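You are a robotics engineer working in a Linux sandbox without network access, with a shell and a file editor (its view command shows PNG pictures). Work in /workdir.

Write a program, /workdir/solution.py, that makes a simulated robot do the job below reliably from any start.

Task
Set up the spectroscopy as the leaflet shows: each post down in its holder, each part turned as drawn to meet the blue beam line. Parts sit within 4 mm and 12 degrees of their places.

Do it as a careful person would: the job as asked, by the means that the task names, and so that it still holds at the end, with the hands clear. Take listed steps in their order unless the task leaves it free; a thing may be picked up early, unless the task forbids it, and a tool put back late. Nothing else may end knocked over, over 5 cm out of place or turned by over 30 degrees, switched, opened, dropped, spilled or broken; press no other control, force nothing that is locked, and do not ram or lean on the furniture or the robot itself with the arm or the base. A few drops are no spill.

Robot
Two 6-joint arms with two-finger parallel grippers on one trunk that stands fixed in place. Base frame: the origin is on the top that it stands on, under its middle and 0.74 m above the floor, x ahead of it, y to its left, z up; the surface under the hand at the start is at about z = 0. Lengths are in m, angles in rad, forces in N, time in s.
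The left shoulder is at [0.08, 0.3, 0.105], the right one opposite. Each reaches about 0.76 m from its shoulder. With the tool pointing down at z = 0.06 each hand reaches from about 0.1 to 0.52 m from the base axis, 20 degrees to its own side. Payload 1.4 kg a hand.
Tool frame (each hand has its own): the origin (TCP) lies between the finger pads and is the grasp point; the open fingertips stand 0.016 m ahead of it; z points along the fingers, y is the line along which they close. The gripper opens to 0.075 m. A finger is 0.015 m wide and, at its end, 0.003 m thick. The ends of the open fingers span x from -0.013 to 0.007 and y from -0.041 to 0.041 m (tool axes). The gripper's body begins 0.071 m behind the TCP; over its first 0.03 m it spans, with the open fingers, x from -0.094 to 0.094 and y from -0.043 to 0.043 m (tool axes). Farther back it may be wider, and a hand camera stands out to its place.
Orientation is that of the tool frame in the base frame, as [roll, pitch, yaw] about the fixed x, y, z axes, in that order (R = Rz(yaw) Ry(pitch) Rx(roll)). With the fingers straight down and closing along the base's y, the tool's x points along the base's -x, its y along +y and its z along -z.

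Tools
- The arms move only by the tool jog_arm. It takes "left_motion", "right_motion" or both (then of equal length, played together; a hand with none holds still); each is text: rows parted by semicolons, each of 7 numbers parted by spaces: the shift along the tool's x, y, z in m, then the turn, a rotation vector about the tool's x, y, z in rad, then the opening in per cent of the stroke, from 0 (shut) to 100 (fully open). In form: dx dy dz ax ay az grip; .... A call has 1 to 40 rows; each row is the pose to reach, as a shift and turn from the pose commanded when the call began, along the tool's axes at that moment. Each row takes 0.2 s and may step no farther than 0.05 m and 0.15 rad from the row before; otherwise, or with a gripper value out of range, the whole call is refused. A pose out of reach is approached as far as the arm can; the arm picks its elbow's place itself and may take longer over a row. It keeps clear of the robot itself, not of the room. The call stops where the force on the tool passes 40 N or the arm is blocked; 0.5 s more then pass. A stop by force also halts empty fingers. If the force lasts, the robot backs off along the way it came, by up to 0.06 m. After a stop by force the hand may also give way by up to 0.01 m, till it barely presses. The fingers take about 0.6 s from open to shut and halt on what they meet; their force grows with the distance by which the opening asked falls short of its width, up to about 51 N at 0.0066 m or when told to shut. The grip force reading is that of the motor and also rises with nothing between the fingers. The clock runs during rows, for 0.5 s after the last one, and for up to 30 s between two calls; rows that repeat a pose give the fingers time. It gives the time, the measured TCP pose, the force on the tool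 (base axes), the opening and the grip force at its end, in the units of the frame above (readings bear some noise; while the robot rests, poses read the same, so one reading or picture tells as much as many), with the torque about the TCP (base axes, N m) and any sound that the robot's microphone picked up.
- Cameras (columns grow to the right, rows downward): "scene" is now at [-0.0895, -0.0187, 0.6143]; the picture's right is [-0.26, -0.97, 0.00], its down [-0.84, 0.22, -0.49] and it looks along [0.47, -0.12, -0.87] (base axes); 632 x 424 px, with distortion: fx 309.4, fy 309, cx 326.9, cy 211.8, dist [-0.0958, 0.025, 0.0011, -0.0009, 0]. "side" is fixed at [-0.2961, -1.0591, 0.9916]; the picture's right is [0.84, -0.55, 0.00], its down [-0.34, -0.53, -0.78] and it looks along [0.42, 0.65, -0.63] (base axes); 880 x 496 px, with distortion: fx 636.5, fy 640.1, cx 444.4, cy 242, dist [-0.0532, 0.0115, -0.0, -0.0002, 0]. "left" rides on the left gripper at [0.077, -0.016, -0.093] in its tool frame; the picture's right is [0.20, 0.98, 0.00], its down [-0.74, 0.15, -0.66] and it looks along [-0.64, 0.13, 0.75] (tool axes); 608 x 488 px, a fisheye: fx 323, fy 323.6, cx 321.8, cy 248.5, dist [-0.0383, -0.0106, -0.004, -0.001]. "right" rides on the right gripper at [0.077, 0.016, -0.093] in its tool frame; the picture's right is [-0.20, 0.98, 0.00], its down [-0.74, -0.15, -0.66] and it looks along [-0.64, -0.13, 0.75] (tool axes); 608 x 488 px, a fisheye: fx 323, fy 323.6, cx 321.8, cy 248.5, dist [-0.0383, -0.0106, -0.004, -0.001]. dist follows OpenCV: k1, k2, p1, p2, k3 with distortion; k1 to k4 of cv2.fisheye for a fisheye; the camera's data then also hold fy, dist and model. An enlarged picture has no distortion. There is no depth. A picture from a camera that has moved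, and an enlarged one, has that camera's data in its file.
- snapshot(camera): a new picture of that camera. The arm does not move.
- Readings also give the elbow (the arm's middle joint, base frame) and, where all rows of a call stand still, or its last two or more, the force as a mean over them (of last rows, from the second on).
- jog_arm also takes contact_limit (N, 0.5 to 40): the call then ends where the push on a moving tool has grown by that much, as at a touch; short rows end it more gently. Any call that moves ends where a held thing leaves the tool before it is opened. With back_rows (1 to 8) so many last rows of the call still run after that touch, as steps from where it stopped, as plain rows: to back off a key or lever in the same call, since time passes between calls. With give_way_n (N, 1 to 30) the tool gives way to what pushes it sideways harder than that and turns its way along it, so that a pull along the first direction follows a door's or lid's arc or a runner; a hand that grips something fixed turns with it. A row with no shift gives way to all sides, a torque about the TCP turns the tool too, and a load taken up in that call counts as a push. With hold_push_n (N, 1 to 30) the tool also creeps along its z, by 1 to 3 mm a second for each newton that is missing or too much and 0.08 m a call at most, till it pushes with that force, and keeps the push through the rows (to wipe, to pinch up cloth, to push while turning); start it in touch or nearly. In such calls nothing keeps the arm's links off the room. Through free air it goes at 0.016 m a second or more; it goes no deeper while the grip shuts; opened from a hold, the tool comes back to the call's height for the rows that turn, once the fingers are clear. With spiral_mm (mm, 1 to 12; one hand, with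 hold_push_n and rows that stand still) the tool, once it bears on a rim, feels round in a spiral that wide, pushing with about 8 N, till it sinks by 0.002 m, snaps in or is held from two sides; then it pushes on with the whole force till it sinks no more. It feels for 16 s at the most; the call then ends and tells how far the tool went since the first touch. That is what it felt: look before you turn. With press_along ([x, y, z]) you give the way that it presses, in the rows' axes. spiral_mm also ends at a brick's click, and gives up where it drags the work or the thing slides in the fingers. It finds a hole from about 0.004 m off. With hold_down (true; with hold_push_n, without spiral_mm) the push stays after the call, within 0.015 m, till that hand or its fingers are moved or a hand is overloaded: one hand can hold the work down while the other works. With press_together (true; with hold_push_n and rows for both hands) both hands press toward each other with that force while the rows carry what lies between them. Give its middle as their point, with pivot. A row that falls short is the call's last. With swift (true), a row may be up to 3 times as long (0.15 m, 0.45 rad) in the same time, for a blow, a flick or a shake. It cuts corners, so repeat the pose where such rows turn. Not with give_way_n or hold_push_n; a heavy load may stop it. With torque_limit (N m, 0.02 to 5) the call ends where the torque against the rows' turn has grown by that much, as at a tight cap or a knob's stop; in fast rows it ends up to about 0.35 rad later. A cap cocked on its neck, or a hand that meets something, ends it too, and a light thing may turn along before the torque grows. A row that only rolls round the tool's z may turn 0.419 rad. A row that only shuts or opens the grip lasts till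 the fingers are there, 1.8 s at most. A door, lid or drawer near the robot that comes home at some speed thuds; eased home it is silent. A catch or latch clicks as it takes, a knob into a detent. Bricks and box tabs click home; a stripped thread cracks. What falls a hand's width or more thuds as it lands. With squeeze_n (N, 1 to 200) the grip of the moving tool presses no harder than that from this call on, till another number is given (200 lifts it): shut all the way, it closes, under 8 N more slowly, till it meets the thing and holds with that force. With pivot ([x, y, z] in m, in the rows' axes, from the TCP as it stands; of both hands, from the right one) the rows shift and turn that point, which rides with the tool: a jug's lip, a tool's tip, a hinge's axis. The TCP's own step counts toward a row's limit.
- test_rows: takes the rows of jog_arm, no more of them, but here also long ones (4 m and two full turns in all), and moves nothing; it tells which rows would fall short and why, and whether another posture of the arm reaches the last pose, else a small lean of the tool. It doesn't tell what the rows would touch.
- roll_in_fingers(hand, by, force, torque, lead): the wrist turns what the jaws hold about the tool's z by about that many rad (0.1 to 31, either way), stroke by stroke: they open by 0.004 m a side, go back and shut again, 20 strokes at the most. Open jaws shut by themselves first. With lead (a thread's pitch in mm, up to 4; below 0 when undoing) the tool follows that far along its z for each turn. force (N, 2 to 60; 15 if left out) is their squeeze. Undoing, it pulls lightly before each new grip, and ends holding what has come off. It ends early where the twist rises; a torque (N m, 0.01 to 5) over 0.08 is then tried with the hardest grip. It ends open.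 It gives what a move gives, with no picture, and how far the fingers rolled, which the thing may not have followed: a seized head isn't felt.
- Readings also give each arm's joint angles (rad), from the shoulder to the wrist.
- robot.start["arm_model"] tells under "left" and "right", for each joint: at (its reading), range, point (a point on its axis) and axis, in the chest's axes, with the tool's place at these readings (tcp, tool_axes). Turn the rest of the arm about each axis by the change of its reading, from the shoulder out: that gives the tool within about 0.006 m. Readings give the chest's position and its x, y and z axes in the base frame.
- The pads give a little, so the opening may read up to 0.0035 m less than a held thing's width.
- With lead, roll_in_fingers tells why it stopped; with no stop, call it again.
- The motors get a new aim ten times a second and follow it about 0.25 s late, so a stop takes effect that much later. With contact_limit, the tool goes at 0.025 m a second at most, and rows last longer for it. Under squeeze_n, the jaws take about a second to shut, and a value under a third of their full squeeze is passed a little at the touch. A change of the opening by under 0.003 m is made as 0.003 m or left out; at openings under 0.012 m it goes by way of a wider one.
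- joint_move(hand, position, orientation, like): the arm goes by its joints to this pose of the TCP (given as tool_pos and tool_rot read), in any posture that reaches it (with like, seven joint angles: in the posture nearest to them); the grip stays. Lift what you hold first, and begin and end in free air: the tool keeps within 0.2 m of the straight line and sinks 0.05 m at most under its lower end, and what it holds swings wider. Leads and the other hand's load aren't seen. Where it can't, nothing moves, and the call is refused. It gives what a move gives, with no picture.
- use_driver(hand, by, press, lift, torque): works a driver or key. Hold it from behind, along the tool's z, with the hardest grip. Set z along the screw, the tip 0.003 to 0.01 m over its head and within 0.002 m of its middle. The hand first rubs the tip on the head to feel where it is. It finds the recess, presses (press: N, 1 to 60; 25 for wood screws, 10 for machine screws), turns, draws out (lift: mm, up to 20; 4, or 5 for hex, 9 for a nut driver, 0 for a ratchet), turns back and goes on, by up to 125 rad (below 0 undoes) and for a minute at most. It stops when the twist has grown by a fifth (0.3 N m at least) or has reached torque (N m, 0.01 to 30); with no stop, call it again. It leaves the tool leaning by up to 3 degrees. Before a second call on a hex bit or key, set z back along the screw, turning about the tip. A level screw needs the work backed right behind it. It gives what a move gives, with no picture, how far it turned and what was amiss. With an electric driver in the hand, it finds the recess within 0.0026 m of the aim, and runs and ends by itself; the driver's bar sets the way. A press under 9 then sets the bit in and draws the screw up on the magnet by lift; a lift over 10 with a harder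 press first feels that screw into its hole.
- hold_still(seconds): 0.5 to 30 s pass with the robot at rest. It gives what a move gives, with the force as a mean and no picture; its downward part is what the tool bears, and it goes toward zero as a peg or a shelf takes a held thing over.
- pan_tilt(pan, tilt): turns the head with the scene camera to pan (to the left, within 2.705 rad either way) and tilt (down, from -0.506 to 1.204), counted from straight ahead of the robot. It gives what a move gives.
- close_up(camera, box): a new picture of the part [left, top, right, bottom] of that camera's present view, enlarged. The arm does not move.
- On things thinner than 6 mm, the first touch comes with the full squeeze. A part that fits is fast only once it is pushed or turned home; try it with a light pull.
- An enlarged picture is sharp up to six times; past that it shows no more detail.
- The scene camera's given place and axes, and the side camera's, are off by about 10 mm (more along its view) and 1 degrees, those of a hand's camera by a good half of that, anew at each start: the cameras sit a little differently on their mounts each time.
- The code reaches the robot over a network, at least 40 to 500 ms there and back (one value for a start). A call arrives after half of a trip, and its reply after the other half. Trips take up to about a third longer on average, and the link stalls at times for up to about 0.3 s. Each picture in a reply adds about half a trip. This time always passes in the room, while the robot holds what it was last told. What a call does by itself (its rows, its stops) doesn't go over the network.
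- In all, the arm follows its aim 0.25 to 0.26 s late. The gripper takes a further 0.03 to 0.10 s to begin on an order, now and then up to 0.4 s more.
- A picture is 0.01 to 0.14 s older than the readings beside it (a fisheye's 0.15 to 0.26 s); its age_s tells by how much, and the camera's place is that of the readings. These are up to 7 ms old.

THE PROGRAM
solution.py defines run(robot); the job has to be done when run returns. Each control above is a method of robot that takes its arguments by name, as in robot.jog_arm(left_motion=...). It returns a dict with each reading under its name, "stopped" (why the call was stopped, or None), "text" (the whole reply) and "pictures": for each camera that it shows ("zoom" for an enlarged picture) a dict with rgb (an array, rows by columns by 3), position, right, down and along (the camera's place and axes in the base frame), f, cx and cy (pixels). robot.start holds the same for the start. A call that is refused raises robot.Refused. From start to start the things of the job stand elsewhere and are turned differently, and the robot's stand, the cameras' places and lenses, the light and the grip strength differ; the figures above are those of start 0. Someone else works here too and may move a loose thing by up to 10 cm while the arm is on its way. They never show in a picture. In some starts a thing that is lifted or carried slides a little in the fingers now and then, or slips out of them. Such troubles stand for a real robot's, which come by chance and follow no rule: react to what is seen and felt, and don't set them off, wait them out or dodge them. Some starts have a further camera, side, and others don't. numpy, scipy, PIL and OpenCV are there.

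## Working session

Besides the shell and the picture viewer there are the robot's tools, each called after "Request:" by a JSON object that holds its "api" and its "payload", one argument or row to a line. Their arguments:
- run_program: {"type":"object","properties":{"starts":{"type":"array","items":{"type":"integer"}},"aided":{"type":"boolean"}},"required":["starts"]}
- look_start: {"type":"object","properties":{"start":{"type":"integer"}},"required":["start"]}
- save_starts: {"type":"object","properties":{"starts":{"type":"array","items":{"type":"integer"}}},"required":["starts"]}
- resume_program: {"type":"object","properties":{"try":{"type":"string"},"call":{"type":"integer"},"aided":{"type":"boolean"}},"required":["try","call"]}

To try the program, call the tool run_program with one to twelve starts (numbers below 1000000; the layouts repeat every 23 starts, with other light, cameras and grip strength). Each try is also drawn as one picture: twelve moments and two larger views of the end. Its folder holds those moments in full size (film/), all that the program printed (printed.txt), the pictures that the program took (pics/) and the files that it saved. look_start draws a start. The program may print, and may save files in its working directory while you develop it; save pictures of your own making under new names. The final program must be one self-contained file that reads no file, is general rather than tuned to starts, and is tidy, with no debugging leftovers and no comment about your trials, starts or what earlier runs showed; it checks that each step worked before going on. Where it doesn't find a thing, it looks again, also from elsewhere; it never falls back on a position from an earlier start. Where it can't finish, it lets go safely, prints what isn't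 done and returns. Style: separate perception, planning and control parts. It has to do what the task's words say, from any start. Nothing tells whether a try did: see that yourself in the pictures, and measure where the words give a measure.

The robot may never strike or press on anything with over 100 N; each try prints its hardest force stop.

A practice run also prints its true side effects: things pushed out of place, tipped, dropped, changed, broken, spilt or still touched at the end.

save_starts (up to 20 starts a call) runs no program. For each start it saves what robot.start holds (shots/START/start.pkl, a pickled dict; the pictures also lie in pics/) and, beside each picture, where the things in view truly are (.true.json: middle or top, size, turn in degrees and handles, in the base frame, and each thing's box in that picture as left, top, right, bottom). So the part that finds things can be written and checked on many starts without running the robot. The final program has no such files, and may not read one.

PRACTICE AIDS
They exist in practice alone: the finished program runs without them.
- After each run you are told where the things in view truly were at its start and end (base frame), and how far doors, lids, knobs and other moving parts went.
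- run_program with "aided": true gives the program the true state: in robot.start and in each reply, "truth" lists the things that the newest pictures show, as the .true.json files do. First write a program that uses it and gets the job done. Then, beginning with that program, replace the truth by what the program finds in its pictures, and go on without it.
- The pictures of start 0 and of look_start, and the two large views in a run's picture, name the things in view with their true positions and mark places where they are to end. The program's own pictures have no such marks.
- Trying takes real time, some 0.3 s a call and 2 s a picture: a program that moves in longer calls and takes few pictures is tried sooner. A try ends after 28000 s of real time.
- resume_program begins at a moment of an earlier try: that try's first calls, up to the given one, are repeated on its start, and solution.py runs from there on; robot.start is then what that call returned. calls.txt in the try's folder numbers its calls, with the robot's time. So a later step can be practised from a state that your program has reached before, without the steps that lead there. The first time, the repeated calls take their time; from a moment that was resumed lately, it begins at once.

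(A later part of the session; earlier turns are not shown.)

Request:
{"api": "run_program", "payload": {
  "starts": [48,49,50,51,52,53,54,55,56,57,58,59]
}}

```text
start 48: the program ran to its end; ended at 456 s after 203 calls; force stops 0; side effects: none; picture: runs/018_start48/film.png
truly, at the start (base frame, m): spectroscopy breadboard middle [0.249, 0.017, 0.028], turned -13.0 degrees; cell cradle middle [0.388, 0.346, 0.036], turned -170.0 degrees; red mirror middle [0.277, 0.239, 0.041], turned 149.0 degrees; cube table middle [0.557, 0.27, 0.035], turned 131.0 degrees; red mirror middle [0.347, -0.137, 0.023], turned -58.0 degrees; green detector middle [0.265, -0.385, 0.053], turned 117.0 degrees; blue collimator middle [0.466, 0.121, 0.046], turned 153.0 degrees; gold waveplate middle [0.313, 0.416, 0.048], turned 58.0 degrees; black iris middle [0.521, -0.265, 0.051], turned 54.0 degrees; red mirror middle [0.534, -0.429, 0.022], turned 112.0 degrees; polarising cube middle [0.454, -0.099, 0.01], turned -177.0 degrees; vapour cell middle [0.18, -0.248, 0.013], turned 54.0 degrees; heater jacket middle [0.534, -0.325, 0.016], turned 15.0 degrees; optics stand middle [0.383, 0.267, 0.013], turned -82.0 degrees; optics stand middle [0.408, -0.267, 0.013], turned -90.0 degrees; cell rest middle [0.29, -0.275, 0.007], turned -90.0 degrees
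truly, at the end (base frame, m): spectroscopy breadboard middle [0.249, 0.017, 0.028], turned -13.0 degrees; cell cradle middle [0.388, 0.346, 0.036], turned -170.0 degrees; red mirror middle [0.277, 0.239, 0.041], turned 149.0 degrees; cube table middle [0.557, 0.27, 0.035], turned 131.0 degrees; red mirror middle [0.347, -0.137, 0.023], turned -58.0 degrees; green detector middle [0.265, -0.385, 0.053], turned 117.0 degrees; blue collimator middle [0.466, 0.121, 0.046], turned 153.0 degrees; gold waveplate middle [0.313, 0.416, 0.048], turned 58.0 degrees; black iris middle [0.521, -0.265, 0.051], turned 54.0 degrees; red mirror middle [0.534, -0.429, 0.022], turned 112.0 degrees; polarising cube middle [0.454, -0.099, 0.01], turned -177.0 degrees; vapour cell middle [0.18, -0.248, 0.013], turned 54.0 degrees; heater jacket middle [0.534, -0.325, 0.016], turned 15.0 degrees; optics stand middle [0.383, 0.267, 0.013], turned -82.0 degrees; spectroscopy leaflet middle [0.609, 0.01, 0.133], turned -90.0 degrees; cell rest middle [0.29, -0.275, 0.007], turned -90.0 degrees

start 49: the program did not end by itself; ended at 19 s after 27 calls; force stops 0; side effects: none; picture: runs/018_start49/film.png
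truly, at the start (base frame, m): spectroscopy breadboard middle [0.258, -0.031, 0.028], turned -6.0 degrees; cell cradle middle [0.172, 0.367, 0.036], turned -36.0 degrees; red mirror middle [0.379, 0.365, 0.022], turned 34.0 degrees; cube table middle [0.293, 0.381, 0.035], turned -61.0 degrees; red mirror middle [0.53, -0.429, 0.022], turned 168.0 degrees; green detector middle [0.29, -0.22, 0.053], turned 104.0 degrees; blue collimator middle [0.174, 0.22, 0.046], turned -40.0 degrees; gold waveplate middle [0.476, 0.109, 0.048], turned -93.0 degrees; black iris middle [0.478, -0.114, 0.051], turned -149.0 degrees; red mirror middle [0.512, -0.332, 0.022], turned 58.0 degrees; polarising cube middle [0.44, -0.455, 0.01], turned -107.0 degrees; vapour cell middle [0.201, -0.367, 0.013], turned 31.0 degrees; heater jacket middle [0.401, -0.219, 0.016], turned -3.0 degrees; optics stand middle [0.408, -0.317, 0.013], turned -90.0 degrees; optics stand middle [0.375, 0.235, 0.013], turned -90.0 degrees; cell rest middle [0.29, -0.325, 0.007], turned -90.0 degrees
truly, at the end (base frame, m): spectroscopy breadboard middle [0.258, -0.031, 0.028], turned -6.0 degrees; cell cradle middle [0.172, 0.367, 0.036], turned -36.0 degrees; red mirror middle [0.379, 0.365, 0.022], turned 34.0 degrees; cube table middle [0.293, 0.381, 0.035], turned -61.0 degrees; red mirror middle [0.53, -0.429, 0.022], turned 168.0 degrees; green detector middle [0.29, -0.22, 0.053], turned 104.0 degrees; blue collimator middle [0.174, 0.22, 0.046], turned -40.0 degrees; gold waveplate middle [0.476, 0.109, 0.048], turned -93.0 degrees; black iris middle [0.478, -0.114, 0.051], turned -149.0 degrees; red mirror middle [0.512, -0.332, 0.022], turned 58.0 degrees; polarising cube middle [0.44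, -0.455, 0.01], turned -107.0 degrees; vapour cell middle [0.201, -0.367, 0.013], turned 31.0 degrees; heater jacket middle [0.401, -0.219, 0.016], turned -3.0 degrees; optics stand middle [0.375, 0.235, 0.013], turned -90.0 degrees

start 50: the program did not end by itself; ended at 74 s after 46 calls; force stops 0; side effects: none; picture: runs/018_start50/film.png
truly, at the start (base frame, m): spectroscopy breadboard middle [0.333, 0.228, 0.028], turned -95.0 degrees; cell cradle middle [0.489, 0.568, 0.036], turned 151.0 degrees; red mirror middle [0.113, 0.521, 0.022], turned -49.0 degrees; cube table middle [0.382, 0.451, 0.035], turned -167.0 degrees; red mirror middle [0.365, 0.024, 0.053], turned 99.0 degrees; green detector middle [0.39, -0.142, 0.053], turned -121.0 degrees; blue collimator middle [0.183, 0.451, 0.046], turned -137.0 degrees; gold waveplate middle [0.291, 0.652, 0.048], turned 9.0 degrees; black iris middle [0.485, 0.187, 0.051], turned -90.0 degrees; red mirror middle [0.131, -0.027, 0.022], turned -119.0 degrees; polarising cube middle [0.167, 0.116, 0.01], turned 15.0 degrees; vapour cell middle [0.527, -0.028, 0.013], turned 72.0 degrees; heater jacket middle [0.425, -0.241, 0.016], turned -96.0 degrees; spectroscopy leaflet middle [0.62, 0.262, 0.133], turned -91.0 degrees; optics stand middle [0.375, 0.535, 0.013], turned -90.0 degrees; optics stand middle [0.407, -0.017, 0.013], turned -90.0 degrees
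truly, at the end (base frame, m): spectroscopy breadboard middle [0.333, 0.228, 0.028], turned -95.0 degrees; cell cradle middle [0.489, 0.568, 0.036], turned 151.0 degrees; red mirror middle [0.113, 0.521, 0.022], turned -49.0 degrees; cube table middle [0.382, 0.451, 0.035], turned -167.0 degrees; red mirror middle [0.365, 0.024, 0.053], turned 99.0 degrees; green detector middle [0.39, -0.142, 0.053], turned -121.0 degrees; blue collimator middle [0.183, 0.451, 0.046], turned -137.0 degrees; gold waveplate middle [0.291, 0.652, 0.048], turned 9.0 degrees; black iris middle [0.485, 0.187, 0.051], turned -90.0 degrees; red mirror middle [0.131, -0.027, 0.022], turned -119.0 degrees; polarising cube middle [0.167, 0.116, 0.01], turned 15.0 degrees; vapour cell middle [0.527, -0.028, 0.013], turned 72.0 degrees; heater jacket middle [0.425, -0.241, 0.016], turned -96.0 degrees; cell rest middle [0.29, -0.025, 0.007], turned -90.0 degrees; optics stand middle [0.375, 0.535, 0.013], turned -90.0 degrees; optics stand middle [0.407, -0.017, 0.013], turned -90.0 degrees

start 51: the program did not end by itself; ended at 20 s after 27 calls; force stops 0; side effects: none; picture: runs/018_start51/film.png
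truly, at the start (base frame, m): spectroscopy breadboard middle [0.282, 0.063, 0.028], turned -171.0 degrees; cell cradle middle [0.455, 0.335, 0.04], turned -90.0 degrees; red mirror middle [0.238, 0.454, 0.022], turned -36.0 degrees; cube table middle [0.416, 0.443, 0.035], turned 9.0 degrees; red mirror middle [0.209, -0.324, 0.022], turned 164.0 degrees; green detector middle [0.348, -0.39, 0.053], turned -130.0 degrees; blue collimator middle [0.523, 0.369, 0.046], turned 77.0 degrees; gold waveplate middle [0.226, 0.282, 0.048], turned 21.0 degrees; black iris middle [0.333, -0.111, 0.051], turned -165.0 degrees; red mirror middle [0.544, -0.218, 0.022], turned 99.0 degrees; polarising cube middle [0.204, -0.145, 0.01], turned 109.0 degrees; vapour cell middle [0.255, -0.208, 0.02], turned -88.0 degrees; heater jacket middle [0.265, -0.441, 0.016], turned 68.0 degrees; optics stand middle [0.375, 0.335, 0.013], turned -90.0 degrees; optics stand middle [0.408, -0.217, 0.013], turned -90.0 degrees; cell rest middle [0.255, -0.208, 0.007], turned -88.0 degrees
truly, at the end (base frame, m): spectroscopy breadboard middle [0.282, 0.063, 0.028], turned -171.0 degrees; cell cradle middle [0.455, 0.335, 0.04], turned -90.0 degrees; red mirror middle [0.238, 0.454, 0.022], turned -36.0 degrees; cube table middle [0.416, 0.443, 0.035], turned 9.0 degrees; red mirror middle [0.209, -0.324, 0.022], turned 164.0 degrees; green detector middle [0.348, -0.39, 0.053], turned -130.0 degrees; blue collimator middle [0.523, 0.369, 0.046], turned 77.0 degrees; gold waveplate middle [0.226, 0.282, 0.048], turned 21.0 degrees; black iris middle [0.333, -0.111, 0.051], turned -165.0 degrees; red mirror middle [0.544, -0.218, 0.022], turned 99.0 degrees; polarising cube middle [0.204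, -0.145, 0.01], turned 109.0 degrees; vapour cell middle [0.255, -0.208, 0.02], turned -88.0 degrees; heater jacket middle [0.265, -0.441, 0.016], turned 68.0 degrees

start 52: the program ran to its end; ended at 291 s after 127 calls; force stops 0; side effects: none; picture: runs/018_start52/film.png
truly, at the start (base frame, m): spectroscopy breadboard middle [0.33, -0.14, 0.028], turned -90.0 degrees; cell cradle middle [0.593, 0.15, 0.036], turned -42.0 degrees; red mirror middle [0.099, 0.141, 0.022], turned 173.0 degrees; cube table middle [0.385, 0.058, 0.035], turned 25.0 degrees; red mirror middle [0.169, -0.389, 0.022], turned -16.0 degrees; green detector middle [0.48, -0.534, 0.053], turned -89.0 degrees; blue collimator middle [0.263, 0.264, 0.046], turned -90.0 degrees; gold waveplate middle [0.134, -0.126, 0.048], turned 162.0 degrees; black iris middle [0.277, -0.341, 0.051], turned -148.0 degrees; red mirror middle [0.262, -0.549, 0.022], turned -71.0 degrees; polarising cube middle [0.439, -0.319, 0.01], turned -130.0 degrees; vapour cell middle [0.607, -0.431, 0.013], turned 10.0 degrees; heater jacket middle [0.422, -0.576, 0.016], turned -75.0 degrees; optics stand middle [0.375, 0.135, 0.013], turned -90.0 degrees; cell rest middle [0.29, -0.425, 0.007], turned -90.0 degrees; optics stand middle [0.408, -0.417, 0.013], turned -90.0 degrees
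truly, at the end (base frame, m): spectroscopy breadboard middle [0.33, -0.14, 0.028], turned -90.0 degrees; cell cradle middle [0.593, 0.15, 0.036], turned -42.0 degrees; red mirror middle [0.099, 0.141, 0.022], turned 173.0 degrees; cube table middle [0.385, 0.058, 0.035], turned 25.0 degrees; red mirror middle [0.169, -0.389, 0.022], turned -16.0 degrees; green detector middle [0.48, -0.534, 0.053], turned -89.0 degrees; blue collimator middle [0.263, 0.264, 0.046], turned -90.0 degrees; gold waveplate middle [0.134, -0.126, 0.048], turned 162.0 degrees; black iris middle [0.277, -0.341, 0.051], turned -148.0 degrees; red mirror middle [0.262, -0.549, 0.022], turned -71.0 degrees; polarising cube middle [0.439, -0.319, 0.01], turned -130.0 degrees; vapour cell middle [0.607, -0.431, 0.013], turned 10.0 degrees; heater jacket middle [0.422, -0.576, 0.016], turned -75.0 degrees; optics stand middle [0.375, 0.135, 0.013], turned -90.0 degrees; spectroscopy leaflet middle [0.605, -0.163, 0.133], turned -89.0 degrees; cell rest middle [0.29, -0.425, 0.007], turned -90.0 degrees

start 53: the program did not end by itself; ended at 21 s after 27 calls; force stops 0; side effects: none; picture: runs/018_start53/film.png
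truly, at the start (base frame, m): spectroscopy breadboard middle [0.33, 0.26, 0.028], turned -90.0 degrees; cell cradle middle [0.6, 0.596, 0.036], turned -63.0 degrees; red mirror middle [0.408, 0.645, 0.022], turned -94.0 degrees; cube table middle [0.138, 0.642, 0.035], turned -2.0 degrees; red mirror middle [0.293, -0.159, 0.022], turned 32.0 degrees; green detector middle [0.413, 0.055, 0.053], turned 38.0 degrees; blue collimator middle [0.396, 0.444, 0.046], turned -179.0 degrees; gold waveplate middle [0.141, 0.431, 0.048], turned 132.0 degrees; black iris middle [0.287, 0.046, 0.051], turned 103.0 degrees; red mirror middle [0.56, -0.038, 0.022], turned 21.0 degrees; polarising cube middle [0.472, 0.203, 0.01], turned 97.0 degrees; vapour cell middle [0.075, 0.154, 0.013], turned 16.0 degrees; heater jacket middle [0.402, -0.14, 0.016], turned 116.0 degrees; spectroscopy leaflet middle [0.616, 0.303, 0.133], turned -94.0 degrees; optics stand middle [0.375, 0.535, 0.013], turned -90.0 degrees; optics stand middle [0.401, -0.017, 0.013], turned -86.0 degrees
truly, at the end (base frame, m): spectroscopy breadboard middle [0.33, 0.26, 0.028], turned -90.0 degrees; cell cradle middle [0.6, 0.596, 0.036], turned -63.0 degrees; red mirror middle [0.408, 0.645, 0.022], turned -94.0 degrees; cube table middle [0.138, 0.642, 0.035], turned -2.0 degrees; red mirror middle [0.293, -0.159, 0.022], turned 32.0 degrees; green detector middle [0.413, 0.055, 0.053], turned 38.0 degrees; blue collimator middle [0.396, 0.444, 0.046], turned -179.0 degrees; gold waveplate middle [0.141, 0.431, 0.048], turned 132.0 degrees; black iris middle [0.287, 0.046, 0.051], turned 103.0 degrees; red mirror middle [0.56, -0.038, 0.022], turned 21.0 degrees; polarising cube middle [0.472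, 0.203, 0.01], turned 97.0 degrees; vapour cell middle [0.075, 0.154, 0.013], turned 16.0 degrees; heater jacket middle [0.402, -0.14, 0.016], turned 116.0 degrees

start 54: the program ran to its end; ended at 263 s after 130 calls; force stops 0; side effects: none; picture: runs/018_start54/film.png
truly, at the start (base frame, m): spectroscopy breadboard middle [0.266, 0.057, 0.028], turned 178.0 degrees; cell cradle middle [0.559, 0.289, 0.036], turned -6.0 degrees; red mirror middle [0.291, 0.383, 0.022], turned 32.0 degrees; cube table middle [0.216, 0.231, 0.035], turned 146.0 degrees; red mirror middle [0.394, -0.321, 0.049], turned -130.0 degrees; green detector middle [0.212, -0.257, 0.053], turned 33.0 degrees; blue collimator middle [0.594, 0.35, 0.046], turned -88.0 degrees; gold waveplate middle [0.143, 0.237, 0.048], turned 46.0 degrees; black iris middle [0.391, -0.435, 0.051], turned -74.0 degrees; red mirror middle [0.532, -0.308, 0.026], turned 76.0 degrees; polarising cube middle [0.313, -0.1, 0.01], turned -11.0 degrees; vapour cell middle [0.247, -0.144, 0.013], turned 78.0 degrees; heater jacket middle [0.246, -0.473, 0.016], turned 96.0 degrees; optics stand middle [0.375, 0.285, 0.013], turned -90.0 degrees; optics stand middle [0.405, -0.248, 0.013], turned -90.0 degrees; cell rest middle [0.29, -0.275, 0.007], turned -90.0 degrees
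truly, at the end (base frame, m): spectroscopy breadboard middle [0.266, 0.057, 0.028], turned 178.0 degrees; cell cradle middle [0.559, 0.289, 0.036], turned -6.0 degrees; red mirror middle [0.291, 0.383, 0.022], turned 32.0 degrees; cube table middle [0.216, 0.231, 0.035], turned 146.0 degrees; red mirror middle [0.394, -0.321, 0.049], turned -130.0 degrees; green detector middle [0.212, -0.257, 0.053], turned 33.0 degrees; blue collimator middle [0.594, 0.35, 0.046], turned -88.0 degrees; gold waveplate middle [0.143, 0.237, 0.048], turned 46.0 degrees; black iris middle [0.391, -0.435, 0.051], turned -74.0 degrees; red mirror middle [0.532, -0.308, 0.026], turned 76.0 degrees; polarising cube middle [0.313, -0.1, 0.01], turned -11.0 degrees; vapour cell middle [0.247, -0.144, 0.013], turned 78.0 degrees; heater jacket middle [0.246, -0.473, 0.016], turned 96.0 degrees; optics stand middle [0.405, -0.248, 0.013], turned -90.0 degrees; cell rest middle [0.29, -0.275, 0.007], turned -90.0 degrees; spectroscopy leaflet middle [0.604, -0.017, 0.133], turned -94.0 degrees

start 55: the program ran to its end; ended at 263 s after 136 calls; force stops 0; side effects: none; picture: runs/018_start55/film.png
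truly, at the start (base frame, m): spectroscopy breadboard middle [0.294, -0.148, 0.028], turned -81.0 degrees; cell cradle middle [0.6, 0.131, 0.036], turned -17.0 degrees; red mirror middle [0.419, 0.235, 0.022], turned 142.0 degrees; cube table middle [0.252, 0.262, 0.035], turned -32.0 degrees; red mirror middle [0.087, -0.462, 0.022], turned 50.0 degrees; green detector middle [0.335, -0.608, 0.053], turned -16.0 degrees; blue collimator middle [0.184, 0.23, 0.046], turned 143.0 degrees; gold waveplate middle [0.464, 0.001, 0.048], turned 56.0 degrees; black iris middle [0.341, -0.423, 0.051], turned -169.0 degrees; red mirror middle [0.421, -0.517, 0.022], turned 157.0 degrees; polarising cube middle [0.469, -0.219, 0.01], turned -54.0 degrees; vapour cell middle [0.555, -0.439, 0.013], turned 115.0 degrees; heater jacket middle [0.201, -0.402, 0.016], turned -121.0 degrees; optics stand middle [0.375, 0.135, 0.013], turned -90.0 degrees; cell rest middle [0.29, -0.425, 0.007], turned -90.0 degrees; optics stand middle [0.408, -0.417, 0.013], turned -90.0 degrees
truly, at the end (base frame, m): spectroscopy breadboard middle [0.294, -0.148, 0.028], turned -81.0 degrees; cell cradle middle [0.6, 0.131, 0.036], turned -17.0 degrees; red mirror middle [0.419, 0.235, 0.022], turned 142.0 degrees; cube table middle [0.252, 0.262, 0.035], turned -32.0 degrees; red mirror middle [0.087, -0.462, 0.022], turned 50.0 degrees; green detector middle [0.335, -0.608, 0.053], turned -16.0 degrees; blue collimator middle [0.184, 0.23, 0.046], turned 143.0 degrees; gold waveplate middle [0.464, 0.001, 0.048], turned 56.0 degrees; black iris middle [0.341, -0.423, 0.051], turned -169.0 degrees; red mirror middle [0.421, -0.517, 0.022], turned 157.0 degrees; polarising cube middle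 [0.469, -0.219, 0.01], turned -54.0 degrees; vapour cell middle [0.555, -0.439, 0.013], turned 115.0 degrees; heater jacket middle [0.201, -0.402, 0.016], turned -121.0 degrees; optics stand middle [0.375, 0.135, 0.013], turned -90.0 degrees; spectroscopy leaflet middle [0.609, -0.14, 0.133], turned -90.0 degrees

start 56: the program ran to its end; ended at 260 s after 137 calls; force stops 0; side effects: none; picture: runs/018_start56/film.png
truly, at the start (base frame, m): spectroscopy breadboard middle [0.249, 0.089, 0.028], turned -169.0 degrees; cell cradle middle [0.455, 0.335, 0.04], turned -90.0 degrees; red mirror middle [0.201, 0.327, 0.022], turned 86.0 degrees; cube table middle [0.539, 0.433, 0.035], turned 120.0 degrees; red mirror middle [0.16, -0.158, 0.022], turned 8.0 degrees; green detector middle [0.475, -0.333, 0.053], turned -2.0 degrees; blue collimator middle [0.376, 0.492, 0.046], turned 169.0 degrees; gold waveplate middle [0.295, 0.29, 0.052], turned -90.0 degrees; black iris middle [0.388, -0.093, 0.051], turned -4.0 degrees; red mirror middle [0.327, -0.138, 0.022], turned -135.0 degrees; polarising cube middle [0.141, -0.242, 0.01], turned -140.0 degrees; vapour cell middle [0.353, -0.455, 0.013], turned -25.0 degrees; heater jacket middle [0.295, -0.321, 0.016], turned -73.0 degrees; optics stand middle [0.375, 0.335, 0.013], turned -90.0 degrees; optics stand middle [0.408, -0.217, 0.013], turned -90.0 degrees; cell rest middle [0.29, -0.225, 0.007], turned -90.0 degrees
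truly, at the end (base frame, m): spectroscopy breadboard middle [0.249, 0.089, 0.028], turned -169.0 degrees; cell cradle middle [0.455, 0.335, 0.04], turned -90.0 degrees; red mirror middle [0.201, 0.327, 0.022], turned 86.0 degrees; cube table middle [0.539, 0.433, 0.035], turned 120.0 degrees; red mirror middle [0.16, -0.158, 0.022], turned 8.0 degrees; green detector middle [0.475, -0.333, 0.053], turned -2.0 degrees; blue collimator middle [0.376, 0.492, 0.046], turned 169.0 degrees; gold waveplate middle [0.295, 0.29, 0.052], turned -90.0 degrees; black iris middle [0.388, -0.093, 0.051], turned -4.0 degrees; red mirror middle [0.327, -0.138, 0.022], turned -135.0 degrees; polarising cube middle [0.141, -0.242, 0.01], turned -140.0 degrees; vapour cell middle [0.353, -0.455, 0.013], turned -25.0 degrees; heater jacket middle [0.295, -0.321, 0.016], turned -73.0 degrees; optics stand middle [0.408, -0.217, 0.013], turned -90.0 degrees; cell rest middle [0.29, -0.225, 0.007], turned -90.0 degrees; spectroscopy leaflet middle [0.608, 0.103, 0.133], turned -88.0 degrees

start 57: the program did not end by itself; ended at 83 s after 46 calls; force stops 0; side effects: none; picture: runs/018_start57/film.png
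truly, at the start (base frame, m): spectroscopy breadboard middle [0.296, -0.033, 0.028], turned -3.0 degrees; cell cradle middle [0.168, 0.238, 0.036], turned 36.0 degrees; red mirror middle [0.189, 0.35, 0.022], turned 169.0 degrees; cube table middle [0.397, 0.347, 0.035], turned 166.0 degrees; red mirror middle [0.19, -0.241, 0.022], turned 103.0 degrees; green detector middle [0.476, -0.196, 0.053], turned 58.0 degrees; blue collimator middle [0.571, 0.272, 0.046], turned -67.0 degrees; gold waveplate middle [0.332, 0.13, 0.048], turned 179.0 degrees; black iris middle [0.174, -0.327, 0.051], turned 173.0 degrees; red mirror middle [0.197, -0.46, 0.022], turned 4.0 degrees; polarising cube middle [0.534, -0.433, 0.01], turned -9.0 degrees; vapour cell middle [0.36, -0.563, 0.013], turned 96.0 degrees; heater jacket middle [0.366, -0.431, 0.016], turned -15.0 degrees; optics stand middle [0.375, 0.235, 0.013], turned -90.0 degrees; cell rest middle [0.29, -0.325, 0.007], turned -90.0 degrees; optics stand middle [0.408, -0.317, 0.013], turned -90.0 degrees
truly, at the end (base frame, m): spectroscopy breadboard middle [0.296, -0.033, 0.028], turned -3.0 degrees; cell cradle middle [0.168, 0.238, 0.036], turned 36.0 degrees; red mirror middle [0.189, 0.35, 0.022], turned 169.0 degrees; cube table middle [0.397, 0.347, 0.035], turned 166.0 degrees; red mirror middle [0.19, -0.241, 0.022], turned 103.0 degrees; green detector middle [0.476, -0.196, 0.053], turned 58.0 degrees; blue collimator middle [0.571, 0.272, 0.046], turned -67.0 degrees; gold waveplate middle [0.332, 0.13, 0.048], turned 179.0 degrees; black iris middle [0.174, -0.327, 0.051], turned 173.0 degrees; red mirror middle [0.197, -0.46, 0.022], turned 4.0 degrees; polarising cube middle [0.534, -0.433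, 0.01], turned -9.0 degrees; vapour cell middle [0.36, -0.563, 0.013], turned 96.0 degrees; heater jacket middle [0.366, -0.431, 0.016], turned -15.0 degrees; cell rest middle [0.29, -0.325, 0.007], turned -90.0 degrees; optics stand middle [0.375, 0.235, 0.013], turned -90.0 degrees; optics stand middle [0.408, -0.317, 0.013], turned -90.0 degrees

start 58: the program ran to its end; ended at 306 s after 130 calls; force stops 0; side effects: none; picture: runs/018_start58/film.png
truly, at the start (base frame, m): spectroscopy breadboard middle [0.33, -0.04, 0.028], turned -90.0 degrees; cell cradle middle [0.513, 0.311, 0.036], turned 105.0 degrees; red mirror middle [0.095, 0.111, 0.022], turned 160.0 degrees; cube table middle [0.254, 0.366, 0.035], turned 159.0 degrees; red mirror middle [0.48, -0.178, 0.026], turned 159.0 degrees; green detector middle [0.198, -0.468, 0.053], turned 169.0 degrees; blue collimator middle [0.269, 0.166, 0.046], turned -37.0 degrees; gold waveplate middle [0.171, 0.217, 0.048], turned 15.0 degrees; black iris middle [0.501, -0.314, 0.051], turned 90.0 degrees; red mirror middle [0.458, -0.454, 0.022], turned 154.0 degrees; polarising cube middle [0.596, -0.337, 0.01], turned 106.0 degrees; vapour cell middle [0.113, -0.128, 0.013], turned 47.0 degrees; heater jacket middle [0.334, -0.462, 0.016], turned 128.0 degrees; optics stand middle [0.375, 0.235, 0.013], turned -90.0 degrees; cell rest middle [0.29, -0.325, 0.007], turned -90.0 degrees; optics stand middle [0.408, -0.317, 0.013], turned -90.0 degrees
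truly, at the end (base frame, m): spectroscopy breadboard middle [0.33, -0.04, 0.028], turned -90.0 degrees; cell cradle middle [0.513, 0.311, 0.036], turned 105.0 degrees; red mirror middle [0.095, 0.111, 0.022], turned 160.0 degrees; cube table middle [0.254, 0.366, 0.035], turned 159.0 degrees; red mirror middle [0.48, -0.178, 0.026], turned 159.0 degrees; green detector middle [0.198, -0.468, 0.053], turned 169.0 degrees; blue collimator middle [0.269, 0.166, 0.046], turned -37.0 degrees; gold waveplate middle [0.171, 0.217, 0.048], turned 15.0 degrees; black iris middle [0.501, -0.314, 0.051], turned 90.0 degrees; red mirror middle [0.458, -0.454, 0.022], turned 154.0 degrees; polarising cube middle [0.596, -0.337, 0.01], turned 106.0 degrees; vapour cell middle [0.113, -0.128, 0.013], turned 47.0 degrees; heater jacket middle [0.334, -0.462, 0.016], turned 128.0 degrees; optics stand middle [0.375, 0.235, 0.013], turned -90.0 degrees; spectroscopy leaflet middle [0.608, -0.002, 0.133], turned -87.0 degrees; cell rest middle [0.29, -0.325, 0.007], turned -90.0 degrees

start 59: the program did not end by itself; ended at 20 s after 27 calls; force stops 0; side effects: none; picture: runs/018_start59/film.png
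truly, at the start (base frame, m): spectroscopy breadboard middle [0.31, -0.243, 0.028], turned -92.0 degrees; cell cradle middle [0.204, 0.074, 0.036], turned 127.0 degrees; red mirror middle [0.478, 0.182, 0.022], turned 94.0 degrees; cube table middle [0.49, 0.076, 0.035], turned 145.0 degrees; red mirror middle [0.161, -0.575, 0.022], turned -3.0 degrees; green detector middle [0.55, -0.637, 0.053], turned 15.0 degrees; blue collimator middle [0.083, -0.104, 0.046], turned -100.0 degrees; gold waveplate middle [0.437, -0.053, 0.048], turned 104.0 degrees; black iris middle [0.151, -0.413, 0.051], turned -33.0 degrees; red mirror middle [0.334, -0.383, 0.046], turned -179.0 degrees; polarising cube middle [0.301, -0.639, 0.01], turned -2.0 degrees; vapour cell middle [0.516, -0.549, 0.013], turned 94.0 degrees; heater jacket middle [0.381, -0.672, 0.016], turned -30.0 degrees; spectroscopy leaflet middle [0.611, -0.201, 0.133], turned -95.0 degrees; optics stand middle [0.408, -0.517, 0.013], turned -90.0 degrees; optics stand middle [0.375, 0.035, 0.013], turned -90.0 degrees
truly, at the end (base frame, m): spectroscopy breadboard middle [0.31, -0.243, 0.028], turned -92.0 degrees; cell cradle middle [0.204, 0.074, 0.036], turned 127.0 degrees; red mirror middle [0.478, 0.182, 0.022], turned 94.0 degrees; cube table middle [0.49, 0.076, 0.035], turned 145.0 degrees; red mirror middle [0.161, -0.575, 0.022], turned -3.0 degrees; green detector middle [0.55, -0.637, 0.053], turned 15.0 degrees; blue collimator middle [0.083, -0.104, 0.046], turned -100.0 degrees; gold waveplate middle [0.437, -0.053, 0.048], turned 104.0 degrees; black iris middle [0.151, -0.413, 0.051], turned -33.0 degrees; red mirror middle [0.334, -0.383, 0.046], turned -179.0 degrees; polarising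 cube middle [0.301, -0.639, 0.01], turned -2.0 degrees; vapour cell middle [0.516, -0.549, 0.013], turned 94.0 degrees; heater jacket middle [0.381, -0.672, 0.016], turned -30.0 degrees
```

```bash
cd /workdir; for s in 49 50 51 53 57 59; do echo == $s; tail -n 4 runs/018_start$s/printed.txt | cut -c1-200; tail -n 3 runs/018_start$s/log.txt | cut -c1-250; done; grep -h "!!\|refused" runs/018*/log.txt | cut -c1-250 | head -20
```

```text
== 49
[ 233   10]   cand iris 0 0.63 0.00 [ 481.6 -110.9   50.2]
[ 233   10]   cand iris 0 0.26 0.00 [ 564.  -616.3   50.4]
[ 233   10]   cand iris 0 0.07 0.00 [322.2 160.8  50.6]
== 50
[ 433   73]   calshot 0.46 True
[ 433   73] calibrated right [  2.1  -3.    0.6  -9.  -14.6  -0.2  -7.2  15.9   4.9   0.6 -16.9 -52.7  -0.6  -0.1  -0.6  -2.4  -1.7  -1.7] [0.5 3.9 3.3]
[ 433   73]     res [0.3 0.6 0.5 0.6 0.8 0.4]
== 51
[ 157   10]   cand cell 0 0.26 0.00 [ 598.9 -687.5   12.4]
[ 161   10]   cand jacket 0 0.68 0.00 [ 265.3 -442.6   15.1]
[ 161   10]   cand jacket 0 0.19 0.00 [ 610.8 -622.    15.6]
== 53
[  74   10]   cand cradle 0 0.49 0.00 [602.  600.7  35.8]
[  74   10]   cand cradle 0 0.34 0.00 [528.1 216.5  36.2]
[  74   10]   cand cradle 0 0.29 0.00 [532.8 117.7  35.3]
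== 57
[ 434   82]   calshot 0.56 True
[ 434   82] calibrated left [  1.3   1.   -1.2   4.4 -17.4  -0.8  -1.3   8.9   5.5 -16.4 -22.2  -7.5  -0.6  -0.1  -0.3   1.2  -1.2   0.4] [-2.2 -2.8  1.2]
[ 435   82]     res [0.8 0.8 1.1 0.2 0.4 0.6]
== 59
[ 171   10]   cand cradle 0 0.48 0.00 [207.7  73.1  35.4]
[ 171   10]   cand cradle 0 0.30 0.00 [538.2  -3.2  37. ]
[ 171   10]   cand cradle 0 0.25 0.00 [ 196.2 -123.4   35.6]
```

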